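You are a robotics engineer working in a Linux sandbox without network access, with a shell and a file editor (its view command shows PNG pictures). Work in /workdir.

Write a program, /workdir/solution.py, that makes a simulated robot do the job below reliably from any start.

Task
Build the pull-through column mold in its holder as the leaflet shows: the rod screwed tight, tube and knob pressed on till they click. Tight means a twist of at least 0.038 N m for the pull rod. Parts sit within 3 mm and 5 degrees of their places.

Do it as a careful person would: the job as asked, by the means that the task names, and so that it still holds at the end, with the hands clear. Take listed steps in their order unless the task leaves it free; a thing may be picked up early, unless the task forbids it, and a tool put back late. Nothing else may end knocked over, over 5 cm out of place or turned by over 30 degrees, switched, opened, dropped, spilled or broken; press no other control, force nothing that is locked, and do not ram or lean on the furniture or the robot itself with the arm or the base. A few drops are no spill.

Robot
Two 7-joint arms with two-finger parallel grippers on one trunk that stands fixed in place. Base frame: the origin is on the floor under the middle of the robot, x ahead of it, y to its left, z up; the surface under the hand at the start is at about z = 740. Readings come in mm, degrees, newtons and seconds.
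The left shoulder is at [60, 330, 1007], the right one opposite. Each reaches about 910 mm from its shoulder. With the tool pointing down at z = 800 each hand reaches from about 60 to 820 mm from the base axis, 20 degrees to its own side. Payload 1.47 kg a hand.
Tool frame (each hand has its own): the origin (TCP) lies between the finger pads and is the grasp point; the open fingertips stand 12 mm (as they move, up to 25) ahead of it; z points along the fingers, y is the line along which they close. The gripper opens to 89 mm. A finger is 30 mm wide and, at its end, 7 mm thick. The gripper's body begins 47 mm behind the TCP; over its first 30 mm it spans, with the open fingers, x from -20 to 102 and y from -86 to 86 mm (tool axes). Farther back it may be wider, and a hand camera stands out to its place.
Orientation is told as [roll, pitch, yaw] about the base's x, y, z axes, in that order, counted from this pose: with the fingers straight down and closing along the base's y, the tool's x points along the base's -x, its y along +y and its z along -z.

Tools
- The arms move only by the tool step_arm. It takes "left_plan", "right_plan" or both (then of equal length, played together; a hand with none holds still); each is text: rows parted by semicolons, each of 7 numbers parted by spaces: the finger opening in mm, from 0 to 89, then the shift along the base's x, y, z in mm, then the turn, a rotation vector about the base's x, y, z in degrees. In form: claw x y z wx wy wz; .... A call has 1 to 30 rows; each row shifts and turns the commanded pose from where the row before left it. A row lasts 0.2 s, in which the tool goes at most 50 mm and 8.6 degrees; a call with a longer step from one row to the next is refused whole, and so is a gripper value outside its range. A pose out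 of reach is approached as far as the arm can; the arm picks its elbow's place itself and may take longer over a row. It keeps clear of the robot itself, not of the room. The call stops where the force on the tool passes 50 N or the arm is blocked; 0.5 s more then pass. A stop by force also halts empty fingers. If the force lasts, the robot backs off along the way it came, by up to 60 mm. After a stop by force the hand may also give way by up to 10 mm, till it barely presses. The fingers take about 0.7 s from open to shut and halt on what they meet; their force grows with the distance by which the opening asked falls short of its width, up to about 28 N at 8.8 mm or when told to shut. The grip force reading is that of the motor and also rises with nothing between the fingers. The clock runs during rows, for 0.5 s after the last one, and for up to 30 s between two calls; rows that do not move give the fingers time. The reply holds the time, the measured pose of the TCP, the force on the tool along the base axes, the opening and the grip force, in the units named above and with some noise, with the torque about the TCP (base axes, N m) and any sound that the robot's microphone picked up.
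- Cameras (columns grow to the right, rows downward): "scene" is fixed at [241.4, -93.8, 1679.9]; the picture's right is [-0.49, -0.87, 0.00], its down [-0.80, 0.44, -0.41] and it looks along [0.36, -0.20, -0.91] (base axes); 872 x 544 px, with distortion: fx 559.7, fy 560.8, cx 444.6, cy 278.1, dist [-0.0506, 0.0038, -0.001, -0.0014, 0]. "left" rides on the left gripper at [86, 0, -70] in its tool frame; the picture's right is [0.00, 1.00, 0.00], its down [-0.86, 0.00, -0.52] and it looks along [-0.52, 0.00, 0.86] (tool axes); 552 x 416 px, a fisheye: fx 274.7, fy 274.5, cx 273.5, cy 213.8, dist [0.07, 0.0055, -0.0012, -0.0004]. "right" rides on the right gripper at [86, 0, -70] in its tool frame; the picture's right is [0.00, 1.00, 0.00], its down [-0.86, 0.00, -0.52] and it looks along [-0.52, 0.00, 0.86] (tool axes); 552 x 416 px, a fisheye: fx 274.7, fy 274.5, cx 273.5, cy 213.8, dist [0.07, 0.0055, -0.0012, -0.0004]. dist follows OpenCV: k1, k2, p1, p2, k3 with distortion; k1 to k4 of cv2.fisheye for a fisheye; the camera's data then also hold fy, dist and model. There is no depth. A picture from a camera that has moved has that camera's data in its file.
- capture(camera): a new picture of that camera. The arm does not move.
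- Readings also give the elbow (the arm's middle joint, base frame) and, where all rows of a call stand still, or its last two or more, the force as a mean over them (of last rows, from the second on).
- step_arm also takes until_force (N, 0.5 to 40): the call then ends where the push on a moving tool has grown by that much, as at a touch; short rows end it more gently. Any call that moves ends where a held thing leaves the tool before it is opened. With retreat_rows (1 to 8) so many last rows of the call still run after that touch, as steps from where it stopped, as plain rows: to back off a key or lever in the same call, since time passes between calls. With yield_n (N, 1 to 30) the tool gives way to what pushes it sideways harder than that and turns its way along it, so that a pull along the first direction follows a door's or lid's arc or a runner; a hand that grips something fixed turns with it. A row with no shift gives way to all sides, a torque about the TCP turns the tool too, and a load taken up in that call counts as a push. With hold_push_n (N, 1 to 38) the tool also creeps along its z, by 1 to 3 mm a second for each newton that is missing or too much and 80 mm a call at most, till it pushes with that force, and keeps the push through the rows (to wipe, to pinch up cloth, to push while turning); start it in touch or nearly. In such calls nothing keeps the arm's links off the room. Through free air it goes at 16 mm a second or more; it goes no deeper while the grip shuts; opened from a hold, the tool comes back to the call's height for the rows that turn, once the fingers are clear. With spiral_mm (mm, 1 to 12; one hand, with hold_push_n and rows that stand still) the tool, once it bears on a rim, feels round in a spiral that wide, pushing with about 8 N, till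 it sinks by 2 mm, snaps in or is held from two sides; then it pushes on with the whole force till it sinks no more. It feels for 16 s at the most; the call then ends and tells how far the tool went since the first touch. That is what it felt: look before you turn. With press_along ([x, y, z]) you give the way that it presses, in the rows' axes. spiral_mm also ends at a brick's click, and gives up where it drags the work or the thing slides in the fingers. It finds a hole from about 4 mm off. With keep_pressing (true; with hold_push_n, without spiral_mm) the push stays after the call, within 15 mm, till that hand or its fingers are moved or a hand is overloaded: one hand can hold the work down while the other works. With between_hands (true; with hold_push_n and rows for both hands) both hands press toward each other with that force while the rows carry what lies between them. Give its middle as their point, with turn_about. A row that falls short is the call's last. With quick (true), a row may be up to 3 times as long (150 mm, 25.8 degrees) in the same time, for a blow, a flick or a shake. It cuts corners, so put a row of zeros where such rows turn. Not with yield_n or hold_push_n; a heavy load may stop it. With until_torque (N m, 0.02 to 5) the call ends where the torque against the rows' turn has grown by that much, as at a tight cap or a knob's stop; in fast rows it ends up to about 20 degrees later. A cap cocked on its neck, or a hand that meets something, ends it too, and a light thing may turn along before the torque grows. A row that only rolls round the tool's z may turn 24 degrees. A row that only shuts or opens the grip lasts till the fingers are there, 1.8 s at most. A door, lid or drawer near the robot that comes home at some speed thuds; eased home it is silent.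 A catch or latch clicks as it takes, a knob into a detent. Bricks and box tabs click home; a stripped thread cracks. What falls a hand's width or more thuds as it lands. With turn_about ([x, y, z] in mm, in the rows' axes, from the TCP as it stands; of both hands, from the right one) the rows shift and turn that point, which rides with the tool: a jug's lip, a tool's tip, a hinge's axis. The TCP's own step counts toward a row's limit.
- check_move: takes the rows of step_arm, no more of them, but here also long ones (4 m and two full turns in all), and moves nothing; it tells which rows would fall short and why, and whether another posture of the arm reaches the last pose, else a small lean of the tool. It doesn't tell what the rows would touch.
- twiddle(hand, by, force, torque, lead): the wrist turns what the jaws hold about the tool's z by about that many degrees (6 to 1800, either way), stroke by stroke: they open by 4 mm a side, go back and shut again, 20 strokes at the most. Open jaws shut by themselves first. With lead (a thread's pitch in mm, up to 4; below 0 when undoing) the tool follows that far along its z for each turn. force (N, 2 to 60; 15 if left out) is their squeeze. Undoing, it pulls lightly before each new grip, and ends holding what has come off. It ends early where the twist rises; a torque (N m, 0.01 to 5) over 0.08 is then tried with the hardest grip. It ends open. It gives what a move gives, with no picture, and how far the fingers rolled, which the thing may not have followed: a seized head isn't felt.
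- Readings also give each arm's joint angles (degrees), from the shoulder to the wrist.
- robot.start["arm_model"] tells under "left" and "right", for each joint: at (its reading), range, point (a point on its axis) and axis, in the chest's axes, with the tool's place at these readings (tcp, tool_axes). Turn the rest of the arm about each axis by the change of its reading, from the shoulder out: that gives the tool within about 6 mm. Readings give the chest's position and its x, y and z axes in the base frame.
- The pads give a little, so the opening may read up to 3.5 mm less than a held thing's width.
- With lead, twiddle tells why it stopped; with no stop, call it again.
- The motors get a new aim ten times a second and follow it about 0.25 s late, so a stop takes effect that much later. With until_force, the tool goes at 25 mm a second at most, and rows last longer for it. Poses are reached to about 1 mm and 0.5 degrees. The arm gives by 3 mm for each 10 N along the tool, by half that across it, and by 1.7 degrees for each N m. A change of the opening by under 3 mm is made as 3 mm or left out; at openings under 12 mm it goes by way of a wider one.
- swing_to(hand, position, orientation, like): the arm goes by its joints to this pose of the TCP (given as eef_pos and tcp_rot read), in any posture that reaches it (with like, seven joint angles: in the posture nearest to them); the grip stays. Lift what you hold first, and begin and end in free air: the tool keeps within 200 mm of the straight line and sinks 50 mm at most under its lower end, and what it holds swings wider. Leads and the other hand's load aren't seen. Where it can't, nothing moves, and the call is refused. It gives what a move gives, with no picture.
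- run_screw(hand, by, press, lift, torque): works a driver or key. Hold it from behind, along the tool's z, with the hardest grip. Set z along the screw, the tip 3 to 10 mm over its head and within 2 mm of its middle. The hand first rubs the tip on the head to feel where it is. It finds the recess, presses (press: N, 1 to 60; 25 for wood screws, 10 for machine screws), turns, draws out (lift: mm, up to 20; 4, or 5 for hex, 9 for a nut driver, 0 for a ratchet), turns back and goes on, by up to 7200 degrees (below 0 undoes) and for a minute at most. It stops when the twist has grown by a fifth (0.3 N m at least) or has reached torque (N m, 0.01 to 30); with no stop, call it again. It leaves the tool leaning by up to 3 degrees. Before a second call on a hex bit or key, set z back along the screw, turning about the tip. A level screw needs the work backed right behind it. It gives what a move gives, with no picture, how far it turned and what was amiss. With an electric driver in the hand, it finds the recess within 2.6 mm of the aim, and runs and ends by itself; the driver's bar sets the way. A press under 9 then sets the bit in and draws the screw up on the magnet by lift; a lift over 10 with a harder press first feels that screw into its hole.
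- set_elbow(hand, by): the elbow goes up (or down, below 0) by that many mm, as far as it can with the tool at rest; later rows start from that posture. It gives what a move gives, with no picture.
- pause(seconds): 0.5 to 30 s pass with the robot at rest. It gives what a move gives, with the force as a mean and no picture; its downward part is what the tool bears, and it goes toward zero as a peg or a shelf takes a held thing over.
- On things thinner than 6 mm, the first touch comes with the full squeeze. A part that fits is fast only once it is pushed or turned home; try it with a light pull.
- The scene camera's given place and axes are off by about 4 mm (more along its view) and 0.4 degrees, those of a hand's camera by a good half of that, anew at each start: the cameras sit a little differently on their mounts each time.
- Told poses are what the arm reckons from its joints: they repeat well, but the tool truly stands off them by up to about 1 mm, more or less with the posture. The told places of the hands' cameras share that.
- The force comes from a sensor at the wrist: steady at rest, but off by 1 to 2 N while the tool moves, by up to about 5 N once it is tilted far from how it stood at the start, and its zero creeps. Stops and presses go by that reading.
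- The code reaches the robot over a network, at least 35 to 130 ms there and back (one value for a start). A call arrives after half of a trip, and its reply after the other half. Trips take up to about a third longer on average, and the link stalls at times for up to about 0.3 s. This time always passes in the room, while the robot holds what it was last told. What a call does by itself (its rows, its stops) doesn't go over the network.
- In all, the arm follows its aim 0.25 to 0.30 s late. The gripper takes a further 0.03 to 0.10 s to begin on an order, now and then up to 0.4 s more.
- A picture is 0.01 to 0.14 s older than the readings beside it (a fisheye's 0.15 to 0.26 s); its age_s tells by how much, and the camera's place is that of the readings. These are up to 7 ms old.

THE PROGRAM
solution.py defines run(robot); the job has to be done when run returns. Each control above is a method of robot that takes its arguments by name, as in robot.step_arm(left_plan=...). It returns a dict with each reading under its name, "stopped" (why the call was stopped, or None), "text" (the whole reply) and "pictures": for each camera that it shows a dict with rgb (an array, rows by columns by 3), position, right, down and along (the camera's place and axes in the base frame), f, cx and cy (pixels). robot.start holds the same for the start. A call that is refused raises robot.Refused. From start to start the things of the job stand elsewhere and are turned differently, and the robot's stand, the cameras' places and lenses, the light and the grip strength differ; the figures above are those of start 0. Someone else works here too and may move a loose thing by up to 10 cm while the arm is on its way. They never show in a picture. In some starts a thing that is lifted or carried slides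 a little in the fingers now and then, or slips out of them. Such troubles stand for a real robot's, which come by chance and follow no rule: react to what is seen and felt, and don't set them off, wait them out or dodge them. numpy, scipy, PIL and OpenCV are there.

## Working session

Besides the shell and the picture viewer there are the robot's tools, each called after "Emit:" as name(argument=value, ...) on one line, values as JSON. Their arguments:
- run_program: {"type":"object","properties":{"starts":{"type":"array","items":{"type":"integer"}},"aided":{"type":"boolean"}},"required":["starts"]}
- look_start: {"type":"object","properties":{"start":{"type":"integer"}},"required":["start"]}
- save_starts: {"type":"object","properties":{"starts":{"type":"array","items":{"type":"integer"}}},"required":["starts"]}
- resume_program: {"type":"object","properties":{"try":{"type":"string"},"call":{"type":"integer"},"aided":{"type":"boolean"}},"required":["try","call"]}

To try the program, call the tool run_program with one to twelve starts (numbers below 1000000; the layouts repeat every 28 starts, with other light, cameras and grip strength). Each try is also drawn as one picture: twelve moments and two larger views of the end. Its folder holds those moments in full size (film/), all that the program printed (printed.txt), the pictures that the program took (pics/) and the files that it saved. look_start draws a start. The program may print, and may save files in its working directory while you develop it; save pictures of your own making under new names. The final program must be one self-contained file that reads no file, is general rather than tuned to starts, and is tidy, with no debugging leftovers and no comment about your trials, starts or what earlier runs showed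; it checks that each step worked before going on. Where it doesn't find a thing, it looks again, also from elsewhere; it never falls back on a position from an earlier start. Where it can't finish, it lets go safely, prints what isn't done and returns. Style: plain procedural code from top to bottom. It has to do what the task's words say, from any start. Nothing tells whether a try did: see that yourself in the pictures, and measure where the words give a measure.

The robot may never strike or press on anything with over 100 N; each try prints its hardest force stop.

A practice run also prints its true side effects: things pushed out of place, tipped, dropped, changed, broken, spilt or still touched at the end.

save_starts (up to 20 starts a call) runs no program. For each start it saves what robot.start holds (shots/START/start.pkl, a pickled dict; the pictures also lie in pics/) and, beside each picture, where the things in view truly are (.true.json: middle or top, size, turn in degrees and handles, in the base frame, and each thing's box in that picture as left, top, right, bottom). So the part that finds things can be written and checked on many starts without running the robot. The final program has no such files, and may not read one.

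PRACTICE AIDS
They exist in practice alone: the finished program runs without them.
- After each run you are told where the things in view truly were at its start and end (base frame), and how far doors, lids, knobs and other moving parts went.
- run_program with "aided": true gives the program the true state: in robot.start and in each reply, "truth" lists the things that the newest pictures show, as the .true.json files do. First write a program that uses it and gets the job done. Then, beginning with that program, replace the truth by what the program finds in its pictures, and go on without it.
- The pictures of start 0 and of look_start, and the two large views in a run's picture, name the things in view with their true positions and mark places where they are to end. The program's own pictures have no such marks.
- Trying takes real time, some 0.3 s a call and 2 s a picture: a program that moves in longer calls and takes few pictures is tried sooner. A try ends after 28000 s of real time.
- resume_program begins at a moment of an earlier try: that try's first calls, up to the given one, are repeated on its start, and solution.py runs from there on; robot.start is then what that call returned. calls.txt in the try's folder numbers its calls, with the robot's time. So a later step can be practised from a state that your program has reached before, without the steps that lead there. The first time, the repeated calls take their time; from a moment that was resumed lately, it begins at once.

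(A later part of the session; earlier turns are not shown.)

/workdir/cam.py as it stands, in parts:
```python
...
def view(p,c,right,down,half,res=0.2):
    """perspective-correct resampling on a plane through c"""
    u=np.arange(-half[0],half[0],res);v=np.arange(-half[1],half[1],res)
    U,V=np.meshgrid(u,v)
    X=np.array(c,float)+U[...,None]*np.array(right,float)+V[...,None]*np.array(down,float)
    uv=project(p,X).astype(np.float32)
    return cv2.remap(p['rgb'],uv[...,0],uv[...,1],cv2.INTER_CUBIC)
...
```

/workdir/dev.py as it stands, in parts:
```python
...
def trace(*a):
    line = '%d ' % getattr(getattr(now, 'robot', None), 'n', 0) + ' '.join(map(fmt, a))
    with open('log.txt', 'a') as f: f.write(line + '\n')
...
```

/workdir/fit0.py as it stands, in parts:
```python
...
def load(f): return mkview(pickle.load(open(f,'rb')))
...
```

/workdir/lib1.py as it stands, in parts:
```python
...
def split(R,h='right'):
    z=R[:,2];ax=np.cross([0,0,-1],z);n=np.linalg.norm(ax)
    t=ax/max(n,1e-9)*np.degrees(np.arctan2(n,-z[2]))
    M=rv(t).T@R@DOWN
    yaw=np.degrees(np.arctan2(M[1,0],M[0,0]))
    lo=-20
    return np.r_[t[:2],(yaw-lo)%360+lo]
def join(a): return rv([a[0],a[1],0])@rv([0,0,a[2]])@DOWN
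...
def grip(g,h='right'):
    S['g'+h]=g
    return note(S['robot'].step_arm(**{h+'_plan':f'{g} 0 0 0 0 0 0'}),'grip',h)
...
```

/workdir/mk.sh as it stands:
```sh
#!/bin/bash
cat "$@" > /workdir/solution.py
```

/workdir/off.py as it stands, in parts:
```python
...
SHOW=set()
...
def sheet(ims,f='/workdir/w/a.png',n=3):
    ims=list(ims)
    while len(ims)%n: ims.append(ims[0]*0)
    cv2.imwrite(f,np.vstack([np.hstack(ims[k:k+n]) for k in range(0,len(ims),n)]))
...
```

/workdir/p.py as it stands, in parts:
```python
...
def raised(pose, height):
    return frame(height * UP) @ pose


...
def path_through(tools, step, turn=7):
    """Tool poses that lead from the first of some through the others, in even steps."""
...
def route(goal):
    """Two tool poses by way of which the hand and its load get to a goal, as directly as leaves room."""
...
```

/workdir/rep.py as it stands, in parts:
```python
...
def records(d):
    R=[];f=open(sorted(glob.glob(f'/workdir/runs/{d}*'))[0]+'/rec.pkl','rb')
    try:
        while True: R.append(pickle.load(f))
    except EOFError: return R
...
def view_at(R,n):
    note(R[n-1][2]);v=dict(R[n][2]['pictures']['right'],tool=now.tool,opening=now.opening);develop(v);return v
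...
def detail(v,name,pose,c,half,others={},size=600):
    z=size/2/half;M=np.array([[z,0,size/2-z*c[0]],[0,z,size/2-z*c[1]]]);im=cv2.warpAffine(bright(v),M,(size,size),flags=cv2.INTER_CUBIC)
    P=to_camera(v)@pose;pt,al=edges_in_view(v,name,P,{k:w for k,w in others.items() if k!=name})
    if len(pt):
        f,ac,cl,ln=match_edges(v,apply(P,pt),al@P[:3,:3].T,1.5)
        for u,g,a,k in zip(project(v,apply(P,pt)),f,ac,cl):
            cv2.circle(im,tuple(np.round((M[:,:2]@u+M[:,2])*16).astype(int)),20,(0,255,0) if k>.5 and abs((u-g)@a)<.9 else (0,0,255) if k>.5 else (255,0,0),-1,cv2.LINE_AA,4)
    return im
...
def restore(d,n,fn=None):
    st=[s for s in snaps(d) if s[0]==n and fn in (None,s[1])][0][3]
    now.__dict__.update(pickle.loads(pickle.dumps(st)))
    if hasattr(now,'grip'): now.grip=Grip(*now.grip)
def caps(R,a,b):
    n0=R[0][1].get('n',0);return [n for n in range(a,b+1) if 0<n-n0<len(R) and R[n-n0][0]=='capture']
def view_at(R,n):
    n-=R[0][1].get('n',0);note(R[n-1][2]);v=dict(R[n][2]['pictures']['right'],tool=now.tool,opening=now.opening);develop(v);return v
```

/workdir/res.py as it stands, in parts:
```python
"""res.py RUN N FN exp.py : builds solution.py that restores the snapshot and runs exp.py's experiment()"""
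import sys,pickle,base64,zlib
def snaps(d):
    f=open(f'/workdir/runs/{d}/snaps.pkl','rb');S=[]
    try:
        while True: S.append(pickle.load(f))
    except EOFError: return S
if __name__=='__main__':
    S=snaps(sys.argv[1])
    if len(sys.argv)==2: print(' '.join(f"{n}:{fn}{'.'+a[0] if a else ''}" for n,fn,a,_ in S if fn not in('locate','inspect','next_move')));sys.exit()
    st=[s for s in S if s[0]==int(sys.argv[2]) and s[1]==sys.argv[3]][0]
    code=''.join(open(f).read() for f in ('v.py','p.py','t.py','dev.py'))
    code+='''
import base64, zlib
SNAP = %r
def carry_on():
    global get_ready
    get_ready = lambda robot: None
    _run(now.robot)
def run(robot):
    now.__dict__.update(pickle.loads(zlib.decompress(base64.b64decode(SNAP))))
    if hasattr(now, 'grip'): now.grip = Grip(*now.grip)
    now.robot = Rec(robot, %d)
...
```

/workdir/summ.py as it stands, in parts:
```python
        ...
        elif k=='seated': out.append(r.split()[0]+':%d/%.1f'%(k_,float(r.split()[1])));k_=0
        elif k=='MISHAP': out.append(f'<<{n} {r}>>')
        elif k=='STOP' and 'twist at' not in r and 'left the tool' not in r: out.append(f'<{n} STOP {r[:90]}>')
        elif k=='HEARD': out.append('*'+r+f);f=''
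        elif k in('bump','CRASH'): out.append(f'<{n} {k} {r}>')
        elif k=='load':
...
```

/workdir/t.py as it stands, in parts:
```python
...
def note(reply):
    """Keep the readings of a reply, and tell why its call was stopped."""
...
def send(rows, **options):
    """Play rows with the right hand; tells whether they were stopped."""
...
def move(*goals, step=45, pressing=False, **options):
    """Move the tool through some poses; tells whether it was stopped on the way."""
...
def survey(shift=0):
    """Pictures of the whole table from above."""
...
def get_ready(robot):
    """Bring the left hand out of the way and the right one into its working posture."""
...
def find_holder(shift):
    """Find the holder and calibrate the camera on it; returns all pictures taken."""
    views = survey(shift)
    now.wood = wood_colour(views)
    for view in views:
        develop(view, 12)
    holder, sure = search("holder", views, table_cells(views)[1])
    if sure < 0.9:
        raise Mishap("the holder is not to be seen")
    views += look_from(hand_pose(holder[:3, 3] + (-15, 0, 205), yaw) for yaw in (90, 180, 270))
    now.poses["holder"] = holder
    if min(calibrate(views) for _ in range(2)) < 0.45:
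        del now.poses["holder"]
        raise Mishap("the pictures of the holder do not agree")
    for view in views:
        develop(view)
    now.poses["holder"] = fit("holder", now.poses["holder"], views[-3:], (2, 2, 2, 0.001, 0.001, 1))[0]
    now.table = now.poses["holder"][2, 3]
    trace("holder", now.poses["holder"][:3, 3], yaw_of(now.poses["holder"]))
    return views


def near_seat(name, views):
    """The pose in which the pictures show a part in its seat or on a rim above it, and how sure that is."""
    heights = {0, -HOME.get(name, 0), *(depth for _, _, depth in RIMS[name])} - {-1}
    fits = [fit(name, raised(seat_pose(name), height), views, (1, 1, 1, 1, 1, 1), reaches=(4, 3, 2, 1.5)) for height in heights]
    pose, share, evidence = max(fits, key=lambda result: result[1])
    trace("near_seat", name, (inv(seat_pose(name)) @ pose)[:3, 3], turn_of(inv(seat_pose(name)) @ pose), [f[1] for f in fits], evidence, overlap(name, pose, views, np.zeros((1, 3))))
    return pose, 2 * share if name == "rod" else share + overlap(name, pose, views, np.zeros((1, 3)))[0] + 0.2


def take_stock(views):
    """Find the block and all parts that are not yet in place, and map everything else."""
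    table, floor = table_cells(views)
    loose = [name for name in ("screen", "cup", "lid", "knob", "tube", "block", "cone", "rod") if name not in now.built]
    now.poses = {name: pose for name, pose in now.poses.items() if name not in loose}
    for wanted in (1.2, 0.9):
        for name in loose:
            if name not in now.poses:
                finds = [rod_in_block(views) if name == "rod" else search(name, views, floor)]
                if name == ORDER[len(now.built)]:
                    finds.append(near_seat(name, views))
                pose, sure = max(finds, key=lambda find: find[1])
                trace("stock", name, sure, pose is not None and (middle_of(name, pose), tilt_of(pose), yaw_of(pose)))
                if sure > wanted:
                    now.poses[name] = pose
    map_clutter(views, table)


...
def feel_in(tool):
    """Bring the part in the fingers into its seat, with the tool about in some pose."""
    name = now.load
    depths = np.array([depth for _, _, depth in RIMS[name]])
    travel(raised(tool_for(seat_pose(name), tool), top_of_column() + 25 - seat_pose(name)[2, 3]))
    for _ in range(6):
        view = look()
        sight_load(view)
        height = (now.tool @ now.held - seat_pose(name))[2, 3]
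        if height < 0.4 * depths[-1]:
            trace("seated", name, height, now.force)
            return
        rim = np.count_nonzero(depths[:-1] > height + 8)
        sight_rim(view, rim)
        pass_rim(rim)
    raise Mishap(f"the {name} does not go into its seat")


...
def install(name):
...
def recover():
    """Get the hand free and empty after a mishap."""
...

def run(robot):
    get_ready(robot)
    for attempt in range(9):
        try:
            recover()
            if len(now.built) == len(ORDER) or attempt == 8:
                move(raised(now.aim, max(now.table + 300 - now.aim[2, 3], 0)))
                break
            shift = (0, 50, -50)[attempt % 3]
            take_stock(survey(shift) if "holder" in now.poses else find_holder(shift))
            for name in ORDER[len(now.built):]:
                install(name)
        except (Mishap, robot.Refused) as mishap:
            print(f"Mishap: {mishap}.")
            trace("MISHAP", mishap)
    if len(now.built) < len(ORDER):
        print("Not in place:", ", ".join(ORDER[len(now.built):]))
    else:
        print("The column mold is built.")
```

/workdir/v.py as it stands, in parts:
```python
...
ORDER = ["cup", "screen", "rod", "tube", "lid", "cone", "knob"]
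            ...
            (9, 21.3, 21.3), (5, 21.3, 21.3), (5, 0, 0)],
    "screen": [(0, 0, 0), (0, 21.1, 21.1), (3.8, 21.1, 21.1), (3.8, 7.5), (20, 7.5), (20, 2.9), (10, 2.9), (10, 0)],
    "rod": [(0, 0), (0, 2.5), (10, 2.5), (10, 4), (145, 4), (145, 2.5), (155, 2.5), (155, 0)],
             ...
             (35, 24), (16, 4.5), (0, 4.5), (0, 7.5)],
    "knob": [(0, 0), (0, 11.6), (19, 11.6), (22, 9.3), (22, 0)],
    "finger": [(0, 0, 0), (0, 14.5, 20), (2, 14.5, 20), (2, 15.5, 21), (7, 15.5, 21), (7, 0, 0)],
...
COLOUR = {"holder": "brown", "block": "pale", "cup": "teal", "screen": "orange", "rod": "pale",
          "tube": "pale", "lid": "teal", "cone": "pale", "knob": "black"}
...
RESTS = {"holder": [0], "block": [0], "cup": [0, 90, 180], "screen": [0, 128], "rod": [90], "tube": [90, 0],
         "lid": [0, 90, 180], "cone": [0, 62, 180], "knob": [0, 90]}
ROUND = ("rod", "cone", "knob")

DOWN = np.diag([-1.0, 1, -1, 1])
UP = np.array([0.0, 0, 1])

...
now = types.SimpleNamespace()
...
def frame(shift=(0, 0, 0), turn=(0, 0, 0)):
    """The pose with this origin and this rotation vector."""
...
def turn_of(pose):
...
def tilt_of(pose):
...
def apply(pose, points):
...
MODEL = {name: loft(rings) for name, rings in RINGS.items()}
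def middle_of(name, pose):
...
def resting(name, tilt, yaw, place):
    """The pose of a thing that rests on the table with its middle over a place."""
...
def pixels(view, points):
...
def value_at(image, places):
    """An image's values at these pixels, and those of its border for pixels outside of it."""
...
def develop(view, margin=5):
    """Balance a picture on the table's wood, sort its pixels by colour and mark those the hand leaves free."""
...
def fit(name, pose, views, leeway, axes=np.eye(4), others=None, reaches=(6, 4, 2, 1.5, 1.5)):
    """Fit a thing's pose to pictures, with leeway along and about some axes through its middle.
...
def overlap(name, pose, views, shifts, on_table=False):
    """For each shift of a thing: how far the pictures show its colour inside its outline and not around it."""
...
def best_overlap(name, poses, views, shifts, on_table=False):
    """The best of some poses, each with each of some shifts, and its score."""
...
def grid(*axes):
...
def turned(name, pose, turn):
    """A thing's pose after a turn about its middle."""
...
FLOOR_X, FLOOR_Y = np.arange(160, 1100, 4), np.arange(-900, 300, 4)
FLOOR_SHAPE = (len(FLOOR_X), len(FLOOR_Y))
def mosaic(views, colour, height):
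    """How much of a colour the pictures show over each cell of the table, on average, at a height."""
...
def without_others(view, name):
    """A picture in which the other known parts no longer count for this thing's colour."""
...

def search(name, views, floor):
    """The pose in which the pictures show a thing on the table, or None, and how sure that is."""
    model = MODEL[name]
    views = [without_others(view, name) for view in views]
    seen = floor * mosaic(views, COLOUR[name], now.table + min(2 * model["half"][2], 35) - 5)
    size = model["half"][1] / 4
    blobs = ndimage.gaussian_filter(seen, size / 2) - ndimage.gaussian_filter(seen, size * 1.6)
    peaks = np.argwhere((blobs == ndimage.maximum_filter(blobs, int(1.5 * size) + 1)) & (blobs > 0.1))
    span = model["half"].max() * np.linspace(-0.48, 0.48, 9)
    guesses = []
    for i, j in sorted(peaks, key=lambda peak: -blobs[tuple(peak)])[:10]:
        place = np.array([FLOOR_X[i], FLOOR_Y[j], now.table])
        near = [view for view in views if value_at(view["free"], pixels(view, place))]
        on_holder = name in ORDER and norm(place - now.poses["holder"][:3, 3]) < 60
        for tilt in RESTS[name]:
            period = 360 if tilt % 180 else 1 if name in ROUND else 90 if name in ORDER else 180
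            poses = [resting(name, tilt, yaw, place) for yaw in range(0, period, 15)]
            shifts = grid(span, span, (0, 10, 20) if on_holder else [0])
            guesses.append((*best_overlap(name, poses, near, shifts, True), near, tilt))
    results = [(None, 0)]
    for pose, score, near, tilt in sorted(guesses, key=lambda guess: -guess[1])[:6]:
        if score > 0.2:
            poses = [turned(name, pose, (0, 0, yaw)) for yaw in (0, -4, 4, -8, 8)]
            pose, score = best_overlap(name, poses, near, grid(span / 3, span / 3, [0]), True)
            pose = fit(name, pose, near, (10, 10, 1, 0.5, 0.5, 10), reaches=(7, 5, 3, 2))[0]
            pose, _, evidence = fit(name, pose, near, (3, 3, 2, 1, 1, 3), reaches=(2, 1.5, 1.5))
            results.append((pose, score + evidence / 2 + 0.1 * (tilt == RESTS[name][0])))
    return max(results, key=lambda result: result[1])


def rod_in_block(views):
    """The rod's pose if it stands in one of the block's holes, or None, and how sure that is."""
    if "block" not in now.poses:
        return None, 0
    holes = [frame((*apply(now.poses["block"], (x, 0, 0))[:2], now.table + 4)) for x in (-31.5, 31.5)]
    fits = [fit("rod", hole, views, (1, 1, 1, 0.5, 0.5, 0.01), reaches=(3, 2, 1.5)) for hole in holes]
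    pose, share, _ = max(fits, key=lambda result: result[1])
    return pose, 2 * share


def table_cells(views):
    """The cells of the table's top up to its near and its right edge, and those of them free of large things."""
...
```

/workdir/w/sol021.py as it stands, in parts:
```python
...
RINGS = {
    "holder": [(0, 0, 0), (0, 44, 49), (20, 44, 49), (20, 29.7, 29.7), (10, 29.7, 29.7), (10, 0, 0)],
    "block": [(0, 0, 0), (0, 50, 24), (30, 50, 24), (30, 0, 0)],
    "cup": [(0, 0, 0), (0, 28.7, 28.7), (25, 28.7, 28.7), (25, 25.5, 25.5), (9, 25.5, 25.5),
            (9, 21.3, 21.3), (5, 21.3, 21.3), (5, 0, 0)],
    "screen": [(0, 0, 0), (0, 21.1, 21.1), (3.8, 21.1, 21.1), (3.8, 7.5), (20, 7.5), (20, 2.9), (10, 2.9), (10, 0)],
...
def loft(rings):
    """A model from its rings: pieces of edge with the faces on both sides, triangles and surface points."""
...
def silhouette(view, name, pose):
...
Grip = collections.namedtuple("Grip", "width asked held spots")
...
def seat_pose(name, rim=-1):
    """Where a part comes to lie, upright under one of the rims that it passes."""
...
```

```bash
cd /workdir; python - <<'EOF'
s=open('v.py').read()
s=s.replace('''    "screen": [(0, 0, 0), (0, 21.1, 21.1), (3.8, 21.1, 21.1), (3.8, 7.5), (20, 7.5), (20, 2.9), (10, 2.9), (10, 0)],''',
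'''    "screen": [(0, 0, 0), (0, 21.1, 21.1), (3.8, 21.1, 21.1), (3.8, 18, 18), (3.7, 18, 18), (3.7, 7.5), (20, 7.5),
               (20, 2.9), (10, 2.9), (10, 0)],''')
old=s[s.index("def search(name, views, floor):"):s.index("def rod_in_block")]
new='''def settle(name, pose, views):
    """Fit a thing that lies flat or, if the pictures clearly say so, leans on something; returns its pose and the evidence."""
    flat, _, evidence = max((fit(name, pose, views, (10, 10, 1, 0.01, 0.01, 10), reaches=(*first, 2, 1.5, 1.5))
                             for first in ((7, 5, 3), (2,))), key=lambda result: result[2])
    flat[2, 3] = pose[2, 3]
    leaning, _, more = fit(name, pose, views, (8, 8, 8, 10, 10, 10), reaches=(7, 7, 5, 3, 2, 1.5, 1.5))
    return (leaning, more - 0.2) if more - 0.2 > evidence else (flat, evidence)


def search(name, views, floor):
    """The pose in which the pictures show a thing on the table, or None, and how sure that is: over 1 is sure enough."""
    model = MODEL[name]
    views = [without_others(view, name) for view in views]
    seen = floor * mosaic(views, COLOUR[name], now.table + min(2 * model["half"][2], 35) - 5)
    size = model["half"][1] / 4
    blobs = ndimage.gaussian_filter(seen, size / 2) - ndimage.gaussian_filter(seen, size * 1.6)
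    peaks = np.argwhere((blobs == ndimage.maximum_filter(blobs, int(1.5 * size) + 1)) & (blobs > 0.1))
    span = model["half"].max() * np.linspace(-0.48, 0.48, 9)
    guesses = []
    for i, j in sorted(peaks, key=lambda peak: -blobs[tuple(peak)])[:10]:
        place = np.array([FLOOR_X[i], FLOOR_Y[j], now.table])
        near = [view for view in views if value_at(view["free"], pixels(view, place))]
        on_holder = name in ORDER and norm(place - now.poses["holder"][:3, 3]) < 60
        for tilt in RESTS[name]:
            period = 360 if tilt % 180 else 1 if name in ROUND else 90 if name in ORDER else 180
            poses = [resting(name, tilt, yaw, place) for yaw in range(0, period, 15)]
            shifts = grid(span, span, (0, 10, 20) if on_holder else [0])
            guesses.append((*best_overlap(name, poses, near, shifts, True), near, tilt))
    results = [(None, 0)]
    for pose, score, near, tilt in sorted(guesses, key=lambda guess: -guess[1])[:12]:
        if score > max(0.2, max(sure for _, sure in results) - 1):
            poses = [turned(name, pose, (0, 0, yaw)) for yaw in (0, -4, 4, -8, 8)]
            pose, score = best_overlap(name, poses, near, grid(span / 3, span / 3, [0]), True)
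            pose, evidence = settle(name, pose, near)
            results.append((pose, score + 0.7 * evidence + 0.05 * (tilt == RESTS[name][0])))
    return max(results, key=lambda result: result[1])


'''
s=s.replace(old,new)
open('v.py','w').write(s)
EOF
cat > m6.py <<'EOF'
from rep import *
SHOW.add('none')
for d in sorted(os.listdir('runs')):
    if not d.startswith('021') or int(d.split('start')[1])%2!=int(sys.argv[1]): continue
    f=open(f'runs/{d}/rec.pkl','rb');R=[]
    try:
        while True:R.append(pickle.load(f))
    except EOFError: pass
    S=snaps(d)
    for k,s in enumerate(S):
        if s[1]!='take_stock': continue
        n=s[0];restore(d,n,'take_stock');after=S[k+1][3]['poses'];out=[];t0=time.time()
        C=caps(R,1,n);C=C if len(C)==9 else C[-6:]
        V=[view_at(R,c) for c in C];table,floor=table_cells(V)
        loose=[x for x in ("screen","cup","lid","knob","tube","block","cone","rod") if x not in now.built]
        now.poses={x:p for x,p in now.poses.items() if x not in loose}
        for name in loose:
            if name!='rod':
                p,su=search(name,V,floor)
                # what if it were not there
                fl=floor&(norm(grid(FLOOR_X,FLOOR_Y)-middle_of(name,after[name])[:2],axis=1).reshape(FLOOR_SHAPE)>70)
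                out.append('%s %.2f/%.2f d%.1f z%.1f t%d'%(name[:3],su,search(name,V,fl)[1],norm((middle_of(name,p)-middle_of(name,after[name]))[:2]),apply(p,MODEL[name]['corners'])[:,2].min()-now.table,round(tilt_of(p))))
            if name in after: now.poses[name]=after[name]
        if len(C)==9:
            restore(d,n,'take_stock');pic=R[0][2]['pictures']['right'];note(R[0][2]);now.poses={};now.table=740
            now.mount=inv(now.tool)@frame(pic['position'],Rotation.from_matrix(np.transpose([pic[k] for k in('right','down','along')])).as_rotvec(degrees=True))
            V=V[:6];[develop(v,12) for v in V];out.append('HOLDER %.2f'%search('holder',V,table_cells(V)[1])[1])
        print(d[4:],n,' | '.join(out),'%ds'%(time.time()-t0),flush=True)
EOF
(OMP_NUM_THREADS=1 python m6.py 0 > w/o0.txt 2>&1 & OMP_NUM_THREADS=1 python m6.py 1 > w/o1.txt 2>&1; wait); cat w/o0.txt w/o1.txt | sed 's/ z0.0 t0//g; s/ z-0.0 t0//g'
```

```text
start10 30 scr 2.53/0.91 d1.3 | cup 2.47/0.58 d0.0 | lid 1.99/0.67 d0.1 | kno 1.68/0.64 d0.3 | tub 1.88/0.72 d0.0 z-0.0 t90 | blo 1.35/0.45 d0.1 | con 2.23/0.50 d0.3 | HOLDER 1.93 25s
start12 30 scr 2.35/0.89 d0.3 | cup 2.41/0.48 d0.1 | lid 2.04/0.83 d0.1 | kno 1.73/0.71 d0.1 | tub 1.87/0.62 d0.1 z-0.0 t90 | blo 1.42/0.35 d0.0 | con 1.67/0.51 d0.0 z-0.0 t62 | HOLDER 1.80 15s
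start14 30 scr 2.53/1.00 d0.3 | cup 2.50/0.53 d0.1 | lid 1.98/0.83 d0.1 | kno 1.69/0.66 d0.1 | tub 1.74/0.65 d0.1 z-0.0 t90 | blo 1.48/0.46 d0.1 | con 2.38/0.35 d0.3 | HOLDER 2.23 13s
start14 245 kno 1.72/0.69 d0.2 | blo 1.56/0.54 d0.2 | con 1.96/0.40 d0.3 4s
start2 31 scr 2.40/0.83 d0.4 | cup 2.31/0.62 d0.1 | lid 1.99/0.54 d0.1 | kno 1.77/0.70 d0.1 | tub 1.73/0.75 d0.1 z-0.0 t90 | blo 1.39/0.44 d0.2 | con 1.80/0.32 d0.2 | HOLDER 2.18 21s
start2 90 scr 2.56/0.79 d0.2 | lid 1.92/1.25 d0.1 | kno 1.74/0.60 d0.2 | tub 1.86/0.73 d0.1 z-0.0 t90 | blo 1.38/0.51 d0.3 | con 1.83/0.39 d0.8 14s
start2 237 lid 2.09/0.67 d0.1 | kno 1.73/0.83 d0.0 | tub 1.13/1.13 d160.6 z-22.4 t89 | blo 1.48/0.57 d0.0 | con 1.83/0.47 d0.1 17s
start6 30 scr 2.72/1.08 d0.3 | cup 2.46/0.58 d0.1 | lid 2.07/0.77 d0.1 | kno 1.77/0.71 d0.0 | tub 1.60/0.79 d0.0 z-0.0 t90 | blo 1.53/0.79 d0.1 | con 2.23/0.83 d0.3 | HOLDER 1.77 22s
start6 200 lid 1.80/0.92 d0.1 | kno 1.47/0.69 d0.0 | tub 0.85/0.85 d396.1 z-0.0 t90 | blo 1.58/0.78 d0.1 | con 2.01/0.26 d0.1 14s
start6 240 lid 1.85/0.94 d0.2 | kno 1.62/0.80 d0.1 | tub 1.08/1.08 d194.6 z-23.5 t91 | blo 1.50/0.50 d0.1 | con 1.91/0.61 d0.4 20s
start6 277 lid 1.88/0.75 d0.1 | kno 1.42/0.68 d0.1 | tub 0.96/0.96 d194.8 z-21.4 t90 | blo 1.54/0.31 d0.1 | con 1.85/0.72 d0.5 15s
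start8 30 scr 2.32/0.94 d0.2 | cup 2.15/0.65 d0.1 | lid 1.99/0.57 d0.1 | kno 1.61/0.63 d0.1 | tub 1.73/0.68 d0.1 z-0.0 t90 | blo 1.58/0.49 d0.1 | con 1.62/0.24 d0.2 | HOLDER 1.87 22s
start8 85 scr 2.42/0.80 d1.0 | lid 2.03/1.09 d0.1 | kno 1.62/0.64 d0.2 | tub 1.70/0.94 d0.1 z-0.0 t90 | blo 1.43/0.70 d0.2 | con 2.02/0.52 d0.8 14s
start1 30 scr 2.72/1.16 d0.3 | cup 2.33/0.60 d0.1 | lid 1.99/0.74 d0.0 | kno 1.28/0.72 d0.2 | tub 1.52/0.70 d0.2 z-0.0 t90 | blo 1.50/0.32 d0.2 | con 1.64/0.34 d0.3 z-0.0 t62 | HOLDER 1.92 27s
start11 30 scr 2.35/0.95 d0.5 | cup 2.26/0.43 d0.1 | lid 1.90/0.63 d0.1 | kno 1.54/0.75 d0.1 | tub 1.63/0.56 d0.1 z-0.0 t90 | blo 1.41/0.31 d0.0 | con 1.85/0.70 d0.3 | HOLDER 2.00 14s
start11 91 scr 2.16/0.67 d0.6 | lid 2.05/0.86 d0.1 | kno 1.72/0.66 d0.2 | tub 1.75/0.79 d0.2 z-0.0 t90 | blo 1.39/0.73 d0.3 | con 1.83/0.27 d1.4 7s
start13 30 scr 2.38/0.81 d0.3 | cup 2.24/0.54 d0.0 | lid 1.96/0.54 d0.1 | kno 1.69/0.72 d0.1 | tub 1.78/0.41 d0.1 z-0.0 t90 | blo 1.43/0.29 d0.1 | con 1.88/0.32 d0.4 | HOLDER 1.86 15s
start13 217 lid 2.14/0.95 d0.1 | kno 1.62/0.70 d0.1 | blo 1.42/0.65 d0.1 | con 1.79/0.49 d0.3 9s
start3 31 scr 2.21/1.05 d0.9 | cup 2.29/0.68 d0.1 | lid 2.03/0.61 d0.1 | kno 1.55/0.76 d0.2 | tub 1.78/0.74 d0.1 z-0.0 t90 | blo 1.48/0.34 d0.1 | con 2.24/0.43 d0.6 | HOLDER 1.88 25s
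start3 208 lid 1.99/0.80 d0.1 z-0.0 t180 | kno 1.62/0.64 d0.1 | blo 1.35/0.67 d0.1 | con 1.57/0.48 d0.1 z0.0 t62 8s
start3 244 lid 2.45/0.75 d0.1 z-0.0 t180 | kno 1.58/0.72 d0.2 | blo 1.56/0.75 d0.0 | con 1.68/0.58 d0.1 z-0.0 t62 11s
start3 279 lid 2.49/0.71 d0.5 z-0.0 t180 | kno 1.56/0.69 d0.3 | blo 1.58/0.35 d0.0 | con 1.66/0.46 d0.3 z-0.0 t62 11s
start3 314 lid 2.40/0.76 d0.1 z-0.0 t180 | kno 1.53/0.75 d0.3 | blo 1.60/0.35 d0.0 | con 1.65/0.44 d0.2 z-0.0 t62 11s
start3 349 lid 2.24/0.74 d0.3 z-0.0 t180 | kno 1.49/0.74 d0.2 | blo 1.58/0.74 d0.0 | con 1.67/0.60 d0.1 z-0.0 t62 11s
start3 377 lid 2.30/0.00 d0.0 z-0.0 t180 | kno 1.39/1.39 d168.1 | blo 1.54/0.47 d0.2 | con 1.80/0.68 d0.2 z-0.0 t62 11s
start3 414 lid 2.44/0.84 d0.2 z-0.0 t90 | kno 1.54/0.71 d0.2 | blo 1.58/0.41 d0.1 | con 1.64/0.50 d0.1 z-0.0 t62 11s
start3 499 kno 1.65/0.74 d0.6 | blo 1.55/0.48 d0.1 4s
start7 30 scr 2.09/0.86 d0.8 | cup 2.12/0.53 d0.1 | lid 2.01/0.62 d0.2 | kno 1.63/0.68 d0.1 | tub 1.86/0.72 d0.0 z-0.0 t90 | blo 1.47/0.24 d0.1 | con 2.07/0.23 d0.3 | HOLDER 1.81 21s
start9 30 scr 2.67/1.04 d0.2 | cup 2.60/0.61 d0.1 | lid 1.94/0.95 d0.1 | kno 1.79/0.64 d0.1 | tub 1.66/0.62 d0.1 z-0.0 t90 | blo 1.50/0.60 d0.2 | con 2.11/0.55 d0.1 | HOLDER 1.92 21s
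start9 242 kno 1.70/0.72 d0.1 | blo 1.58/0.35 d0.1 | con 1.80/0.42 d0.1 z0.0 t62 9s
```

```bash
cd /workdir; cat > m7.py <<'EOF'
import glob,re,sys,numpy as np,collections
np.set_printoptions(precision=2,suppress=True,linewidth=200)
A=collections.defaultdict(list);B=collections.defaultdict(list);Lc=collections.defaultdict(list);Ld=collections.defaultdict(list)
for d in sum((glob.glob(f'runs/{p}*/log.txt') for p in sys.argv[1:]),[]):
    L=open(d).read().split('\n')
    for k,l in enumerate(L):
        w=l.split()
        if len(w)>2 and w[1]=='near_seat':
            sh=max(map(float,re.search(r'\((.*?)\)',l)[1].split()));ev=float(w[-2]);ov=float(w[-1].strip('[]'))
            (B if 'stock' in L[k+1] else A)[w[2]].append((sh,ev,ov))
        if len(w)>2 and w[1]=='locate': Lc[w[2]].append((float(w[-3]),float(w[-2]),float(w[-1].strip('[]'))))
        if len(w)>2 and w[1]=='load': Ld[w[2]].append(float(w[-1]))
for n in A: a=np.array(A[n]);print('inspect',n,len(a),a.min(0),np.median(a,0),'| in stock',np.array(B[n]).tolist()[:0], np.array(B[n]).max(0) if B[n] else '')
for n in Lc: a=np.array(Lc[n]);print('locate',n,len(a),np.sort(a[:,0])[:4],np.median(a,0),'load',np.percentile(Ld[n],[0,10,50]))
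EOF
python m7.py 021; grep -h "stock rod" runs/021*/log.txt | awk '{printf "%s ",$4}'; grep -h -B1 "stock tube" runs/021_start[26]/log.txt | grep near_seat
```

```text
inspect cup 12 [0.74 1.63 0.79] [0.77 1.75 0.85] | in stock [] [ 0.31 -0.1  -0.01]
inspect screen 12 [0.81 0.76 0.47] [0.86 0.9  0.53] | in stock [] [ 0.47  0.3  -0.01]
inspect rod 24 [ 0.58  0.45 -0.07] [0.68 0.67 0.1 ] | in stock [] 
inspect tube 28 [0.7  0.92 0.54] [0.79 1.15 0.61] | in stock [] [0.9  1.29 0.75]
inspect lid 12 [0.82 0.99 0.81] [0.95 1.24 0.85] | in stock [] [ 0.62  0.6  -0.01]
inspect cone 12 [0.62 1.12 0.59] [0.83 1.98 0.79] | in stock [] [ 0.22 -0.35 -0.01]
inspect knob 24 [0.42 0.24 0.35] [0.58 0.69 0.41] | in stock [] [ 0.31 -0.05 -0.06]
locate cup 12 [0.75 0.75 0.76 0.76] [0.78 1.92 0.85] load [0.47 0.54 0.6 ]
locate screen 15 [0.75 0.8  0.84 0.85] [0.91 1.46 0.79] load [0.41 0.54 0.67]
locate rod 24 [0.68 0.7  0.72 0.72] [0.78 0.81 0.12] load [0.75 0.78 0.86]
locate tube 12 [0.75 0.79 0.8  0.8 ] [0.88 1.1  0.72] load [0.55 0.77 0.94]
locate lid 20 [0.63 0.63 0.63 0.64] [0.96 1.43 0.84] load [0.41 0.52 0.85]
locate cone 14 [0.14 0.53 0.58 0.7 ] [0.82 1.81 0.79] load [0.53 0.58 0.71]
locate knob 13 [0.48 0.51 0.53 0.56] [0.61 0.79 0.63] load [0.36 0.45 0.54]
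1.63 1.62 1.47 1.63 1.59 1.57 1.63 1.54 1.34 1.50 1.67 1.62 1.68 1.65 1.45 237 near_seat tube [1.37 -0.39 -0.83] [-0.07 -0.53 -0.37] (0.83 0.47) 1.07 [0.75]
200 near_seat tube [0.42 0.67 -0.79] [0.10 -0.10 0.10] (0.86 0.54) 1.01 [0.75]
240 near_seat tube [-0.24 0.51 -1.27] [-0.13 -0.13 0.06] (0.90 0.49) 1.29 [0.71]
277 near_seat tube [-0.18 0.48 -1.12] [-0.11 -0.02 -0.36] (0.83 0.47) 1.12 [0.72]
```

```bash
cd /workdir; cat > m8.py <<'EOF'
from rep import *
cases=[]
for d in sorted(os.listdir('runs')):
    if not d.startswith('021'): continue
    R=records(d) if d!='021_start1' else None
    if R is None:
        f=open(f'runs/{d}/rec.pkl','rb');R=[]
        try:
            while True:R.append(pickle.load(f))
        except EOFError: pass
    for s in snaps(d):
        if s[1] in('locate','inspect') and s[2]==['knob'] or s[1]=='feel_in' and s[3]['load']=='knob':
            restore(d,s[0],s[1]);C=caps(R,s[0],s[0]+12)[:2 if s[1]=='inspect' else 1]
            cases.append((d,s[0],s[1],[view_at(R,c) for c in C],s[3]))
pickle.dump(cases,open('w/knobs.pkl','wb'))
EOF
python m8.py; cat > m9.py <<'EOF'
from rep import *
cases=pickle.load(open('w/knobs.pkl','rb'))
VAR={'old':RINGS['knob'],'none':[(0,0),(0,11.6),(19,11.6),(20.5,11.2),(21.6,10.1),(22,8.6),(22,0)],'one':[(0,0),(0,11.6),(19,11.6),(21.2,10.8),(22,8.6),(22,0)],
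 'top':[(0,0),(0,11.6),(18.5,11.6),(20.3,11.2),(22,9.5),(22,0)],'none118':[(0,0),(0,11.8),(19,11.8),(20.5,11.4),(21.6,10.3),(22,8.8),(22,0)]}
ims=[]
for k,r in VAR.items():
    MODEL['knob']=loft(r);out=collections.defaultdict(list)
    for i,(d,n,fn,V,st) in enumerate(cases):
        now.__dict__.update(st);now.grip=Grip(*now.grip)
        if fn=='locate': p0=now.poses['knob'];p,sh,ev=fit('knob',p0,V,(3,3,.3,.5,.5,3))
        elif fn=='inspect':
            p0=seat_pose('knob');p,sh,ev=fit('knob',p0,V,(1,)*6,reaches=(4,3,2,1.5))
        else: p0=V[0]['tool']@now.held;p,sh,ev=fit('knob',p0,V,(.5,.2,.3,.15,.15,.15),V[0]['tool'])
        out[fn].append((sh,ev,*(p-p0)[:3,3]))
        if k=='one' and len(ims)<12 and i%4==0:
            c=silhouette(V[0],'knob',p);ims.append(detail(V[0],'knob',p,(c.max(0)+c.min(0))/2,45,now.poses,400))
    for fn,a in out.items(): a=np.array(a);print(k,fn,'min',a[:,:2].min(0),'med',np.median(a,0),'sd',a[:,2:].std(0))
sheet(ims,n=4)
EOF
python m9.py
```

```text
old locate min [0.48 0.44] med [ 0.61  0.79 -0.03  0.01 -0.03] sd [0.28 0.23 0.02]
old feel_in min [ 0.1  -0.59] med [ 0.54  0.26 -0.09  0.    0.05] sd [0.25 0.07 0.1 ]
old inspect min [0.42 0.24] med [ 0.58  0.69  0.39 -0.1  -0.98] sd [0.26 0.31 0.42]
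none locate min [0.6 0.4] med [ 0.85  0.77  0.34 -0.02 -0.05] sd [0.33 0.21 0.03]
none feel_in min [ 0.1  -0.33] med [ 0.89  0.37  0.01  0.03 -0.04] sd [0.27 0.04 0.08]
none inspect min [0.54 0.31] med [ 0.77  0.65  0.1   0.18 -2.08] sd [0.26 0.32 0.41]
one locate min [0.5  0.36] med [ 0.56  0.58  0.32  0.   -0.05] sd [0.21 0.2  0.03]
one feel_in min [ 0.1  -0.47] med [ 0.54  0.24  0.03  0.03 -0.1 ] sd [0.26 0.04 0.07]
one inspect min [0.42 0.2 ] med [ 0.54  0.45  0.12  0.13 -1.9 ] sd [0.26 0.31 0.4 ]
top locate min [0.47 0.43] med [ 0.5   0.53 -0.04  0.01 -0.04] sd [0.3  0.24 0.03]
top feel_in min [ 0.12 -0.54] med [ 0.49  0.2  -0.01  0.01 -0.02] sd [0.27 0.05 0.09]
top inspect min [0.38 0.14] med [ 0.46  0.39  0.27  0.01 -1.39] sd [0.25 0.31 0.47]
none118 locate min [0.54 0.3 ] med [ 0.61  0.42 -0.05 -0.01 -0.04] sd [0.46 0.24 0.01]
none118 feel_in min [ 0.09 -0.35] med [ 0.61  0.18 -0.14  0.01 -0.06] sd [0.25 0.03 0.06]
none118 inspect min [0.46 0.19] med [ 0.62  0.42 -0.13  0.28 -2.16] sd [0.26 0.36 0.27]
```

View /workdir/w/a.png

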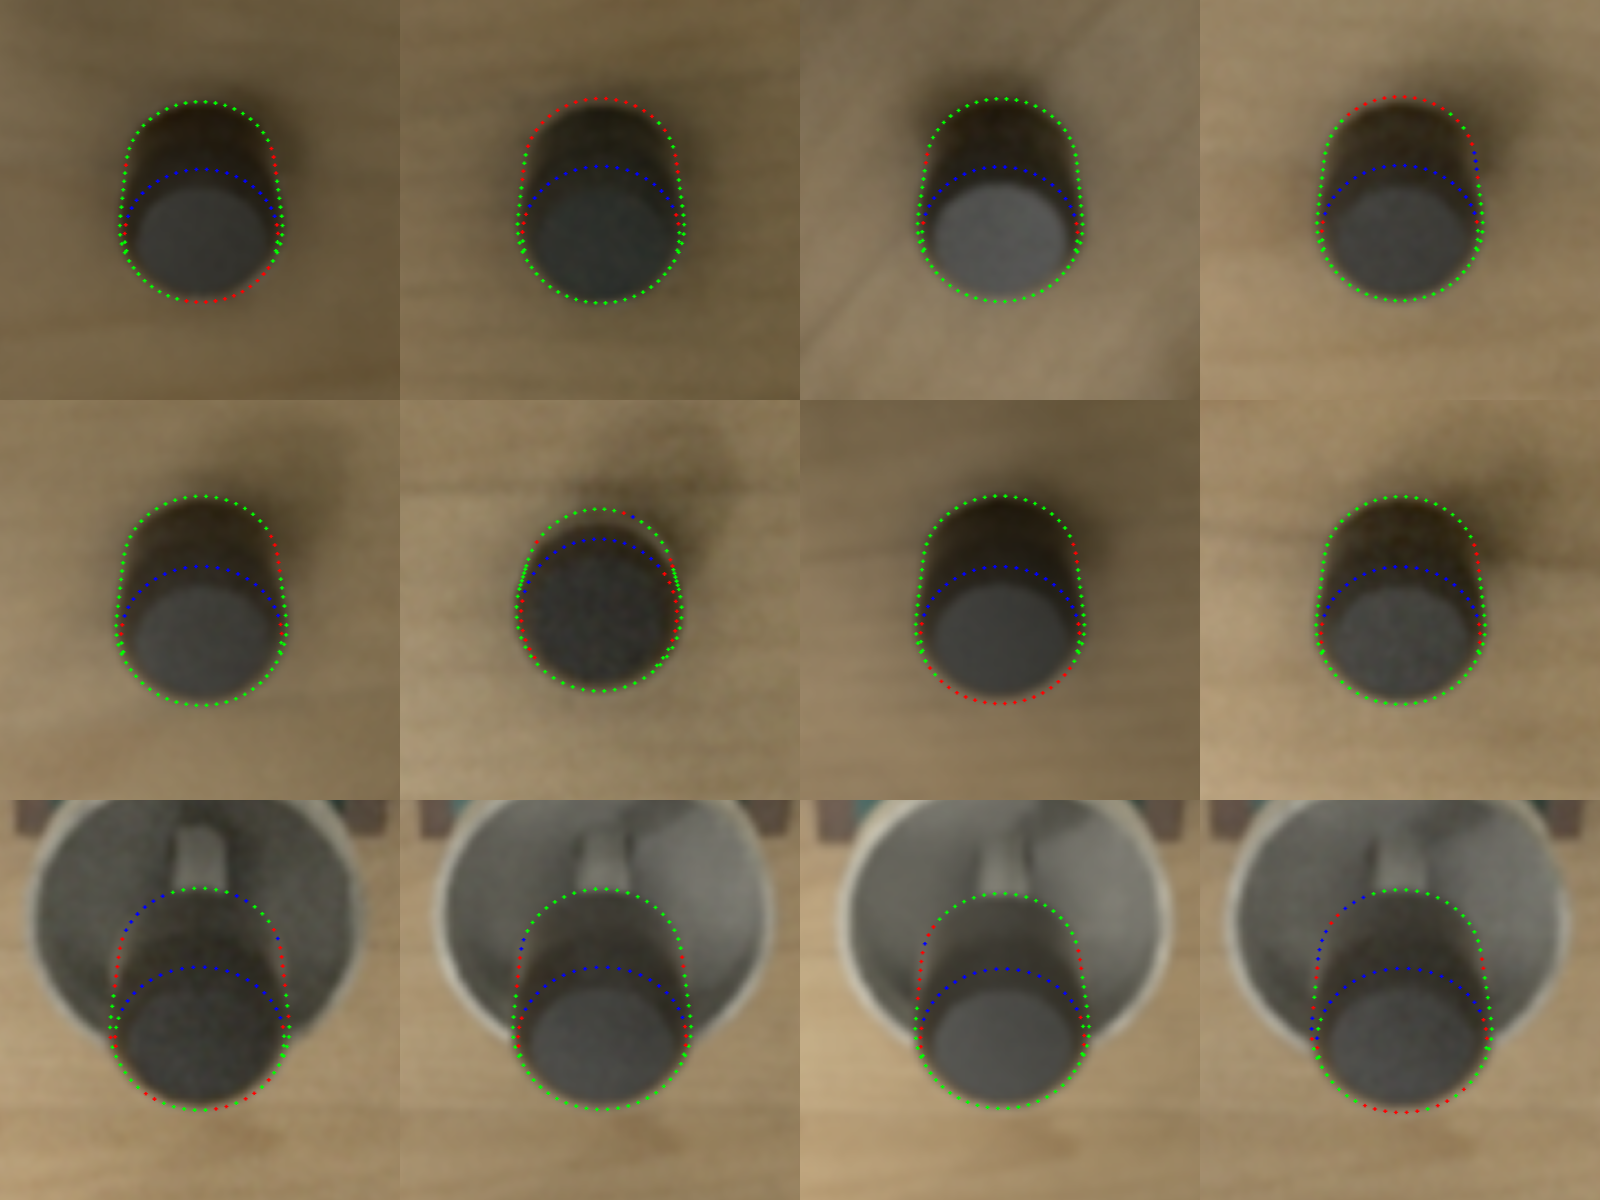

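```bash
cd /workdir; python - <<'EOF'
s=open('m9.py').read()
a=s.index("VAR=");b=s.index("ims=[]")
s=s[:a]+"VAR={f'{r} {t}':[(0,0),(0,r),(18.5,r),(19.8,r-.5),(22,t),(22,0)] for r in (11.25,11.4,11.55) for t in (9.0,9.3)}\n"+s[b:]
s=s.replace("sheet(ims,n=4)","")
open('m9.py','w').write(s)
EOF
python m9.py
```

```text
11.25 9.0 locate min [0.45 0.32] med [ 0.84  1.2  -0.12  0.1   0.04] sd [0.43 0.25 0.01]
11.25 9.0 feel_in min [ 0.11 -0.44] med [ 0.62  0.3  -0.17 -0.    0.11] sd [0.26 0.05 0.1 ]
11.25 9.0 inspect min [0.57 0.54] med [ 0.81  1.06  0.67 -0.24 -0.7 ] sd [0.25 0.33 0.56]
11.25 9.3 locate min [0.48 0.38] med [ 0.74  0.92 -0.11  0.25  0.03] sd [0.4  0.25 0.01]
11.25 9.3 feel_in min [ 0.12 -0.42] med [0.64 0.3  0.08 0.01 0.06] sd [0.23 0.05 0.09]
11.25 9.3 inspect min [0.54 0.45] med [ 0.79  1.    0.67 -0.27 -0.74] sd [0.25 0.33 0.5 ]
11.4 9.0 locate min [0.45 0.31] med [ 0.86  1.29 -0.07  0.07  0.02] sd [0.39 0.27 0.02]
11.4 9.0 feel_in min [ 0.11 -0.45] med [ 0.77  0.44 -0.19  0.02  0.11] sd [0.25 0.06 0.1 ]
11.4 9.0 inspect min [0.56 0.52] med [ 0.79  1.04  0.6  -0.15 -0.86] sd [0.27 0.32 0.52]
11.4 9.3 locate min [0.42 0.23] med [ 0.74  0.93 -0.07  0.13  0.01] sd [0.41 0.26 0.01]
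11.4 9.3 feel_in min [ 0.12 -0.43] med [0.69 0.34 0.03 0.01 0.08] sd [0.24 0.07 0.1 ]
11.4 9.3 inspect min [0.52 0.42] med [ 0.77  0.98  0.59 -0.2  -0.84] sd [0.27 0.31 0.48]
11.55 9.0 locate min [0.58 0.64] med [ 0.85  1.26 -0.06  0.01  0.  ] sd [0.24 0.24 0.02]
11.55 9.0 feel_in min [ 0.1  -0.47] med [ 0.83  0.48 -0.17  0.02  0.09] sd [0.25 0.07 0.1 ]
11.55 9.0 inspect min [0.54 0.5 ] med [ 0.78  1.06  0.47 -0.05 -0.9 ] sd [0.27 0.31 0.52]
11.55 9.3 locate min [0.55 0.57] med [ 0.79  1.07 -0.07  0.04 -0.02] sd [0.26 0.25 0.02]
11.55 9.3 feel_in min [ 0.13 -0.42] med [ 0.69  0.35 -0.03  0.01  0.08] sd [0.25 0.07 0.1 ]
11.55 9.3 inspect min [0.5  0.38] med [ 0.73  0.9   0.47 -0.08 -0.94] sd [0.26 0.31 0.45]
```

```bash
cd /workdir; python - <<'EOF'
s=open('v.py').read()
s=s.replace('''"knob": [(0, 0), (0, 11.6), (19, 11.6), (22, 9.3), (22, 0)],''','''"knob": [(0, 0), (0, 11.55), (18.5, 11.55), (19.8, 11.05), (22, 9), (22, 0)],''')
s=s.replace('''    return (leaning, more - 0.2) if more - 0.2 > evidence else (flat, evidence)
''','''    if more - 0.2 > evidence and apply(leaning, MODEL[name]["corners"])[:, 2].min() > now.table - 3:
        return leaning, more - 0.2
    return flat, evidence
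''')
s=s.replace("    return pose, 2 * share\n","    return pose, 2.3 * share\n")
s=s.replace("or None, and how sure that is: over 1 is sure enough.","or None, and how sure that is.")
s=s.replace('''ROUND = ("rod", "cone", "knob")
''','''ROUND = ("rod", "cone", "knob")
# How sure a find has to be.
SURE = 1.05
''')
open('v.py','w').write(s)

s=open('t.py').read()
s=s.replace("    if sure < 0.9:\n","    if sure < SURE:\n")
s=s.replace('''return pose, 2 * share if name == "rod" else share + overlap(name, pose, views, np.zeros((1, 3)))[0] + 0.2''','''return pose, 2.3 * share if name == "rod" else share + overlap(name, pose, views, np.zeros((1, 3)))[0] + 0.3''')
s=s.replace("for wanted in (1.2, 0.9):","for wanted in (1.3 * SURE, SURE):")
s=s.replace("        if height < 0.4 * depths[-1]:","        if height < max(0.4 * depths[-1], depths[-1] - 7):")
old=s[s.index("def run(robot):"):]
new='''def run(robot):
    get_ready(robot)
    failures = 0
    while len(now.built) < len(ORDER) and failures < 7:
        try:
            if failures or not now.built:
                recover()
                shift = (0, 0, 50, -50)[failures % 4]
                take_stock(survey(shift) if "holder" in now.poses else find_holder(shift))
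            install(ORDER[len(now.built)])
            failures = 0
        except (Mishap, robot.Refused) as mishap:
            print(f"Mishap: {mishap}.")
            trace("MISHAP", mishap)
            failures += 1
    try:
        recover()
        move(raised(now.aim, max(now.table + 300 - now.aim[2, 3], 0)))
    except (Mishap, robot.Refused) as mishap:
        print(f"Mishap: {mishap}.")
    if len(now.built) < len(ORDER):
        print("Not in place:", ", ".join(ORDER[len(now.built):]))
    else:
        print("The column mold is built.")
'''
s=s.replace(old,new)
open('t.py','w').write(s)
EOF
cat > chaos.py <<'EOF'


import sys
CHAOS = dict.fromkeys(ORDER, 1)
_travel = travel
def travel(goal):
    if now.load and sys._getframe(1).f_code.co_name == 'feel_in' and CHAOS.get(now.load, 0) > 0:
        CHAOS[now.load] -= 1
        rng = np.random.default_rng(int(abs(now.tool[:3, 3].sum() * 1000)))
        path = path_through([now.aim, *route(goal), goal], 45)
        k = min(int(rng.uniform(0.1, 1.15) * len(path)), len(path) - 1)
        rows = [" ".join(f"{x:.3f}" for x in (now.claw if i < k - 1 else min(now.grip.width + 14, 89), *(b - a)[:3, 3], *turn_of(b @ inv(a)))) for i, (a, b) in enumerate(itertools.pairwise(path[:k + 2]))]
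        now.aim = path[:k + 2][-1]; now.claw = min(now.grip.width + 14, 89)
        trace('DROP', now.load, k, len(path), (path[k] @ now.held)[:3, 3] - seat_pose(now.load)[:3, 3])
        send(rows + [f'{now.claw} 0 0 0 0 0 0'] * 2)
    _travel(goal)
EOF
./mk.sh v.py p.py t.py dev.py chaos.py; python -c "import solution"
python - <<'EOF'
s=open('summ.py').read()
s=s.replace("elif k in('bump','CRASH')","elif k in('bump','CRASH','DROP')").replace("out.append(f'<<{n} {r}>>')","out.append(f'<<{n} {r}>>') if 'slipped' not in r else out.append(f'<<{n} slip>>')")
open('summ.py','w').write(s)
EOF
```

```text
(no output)
```

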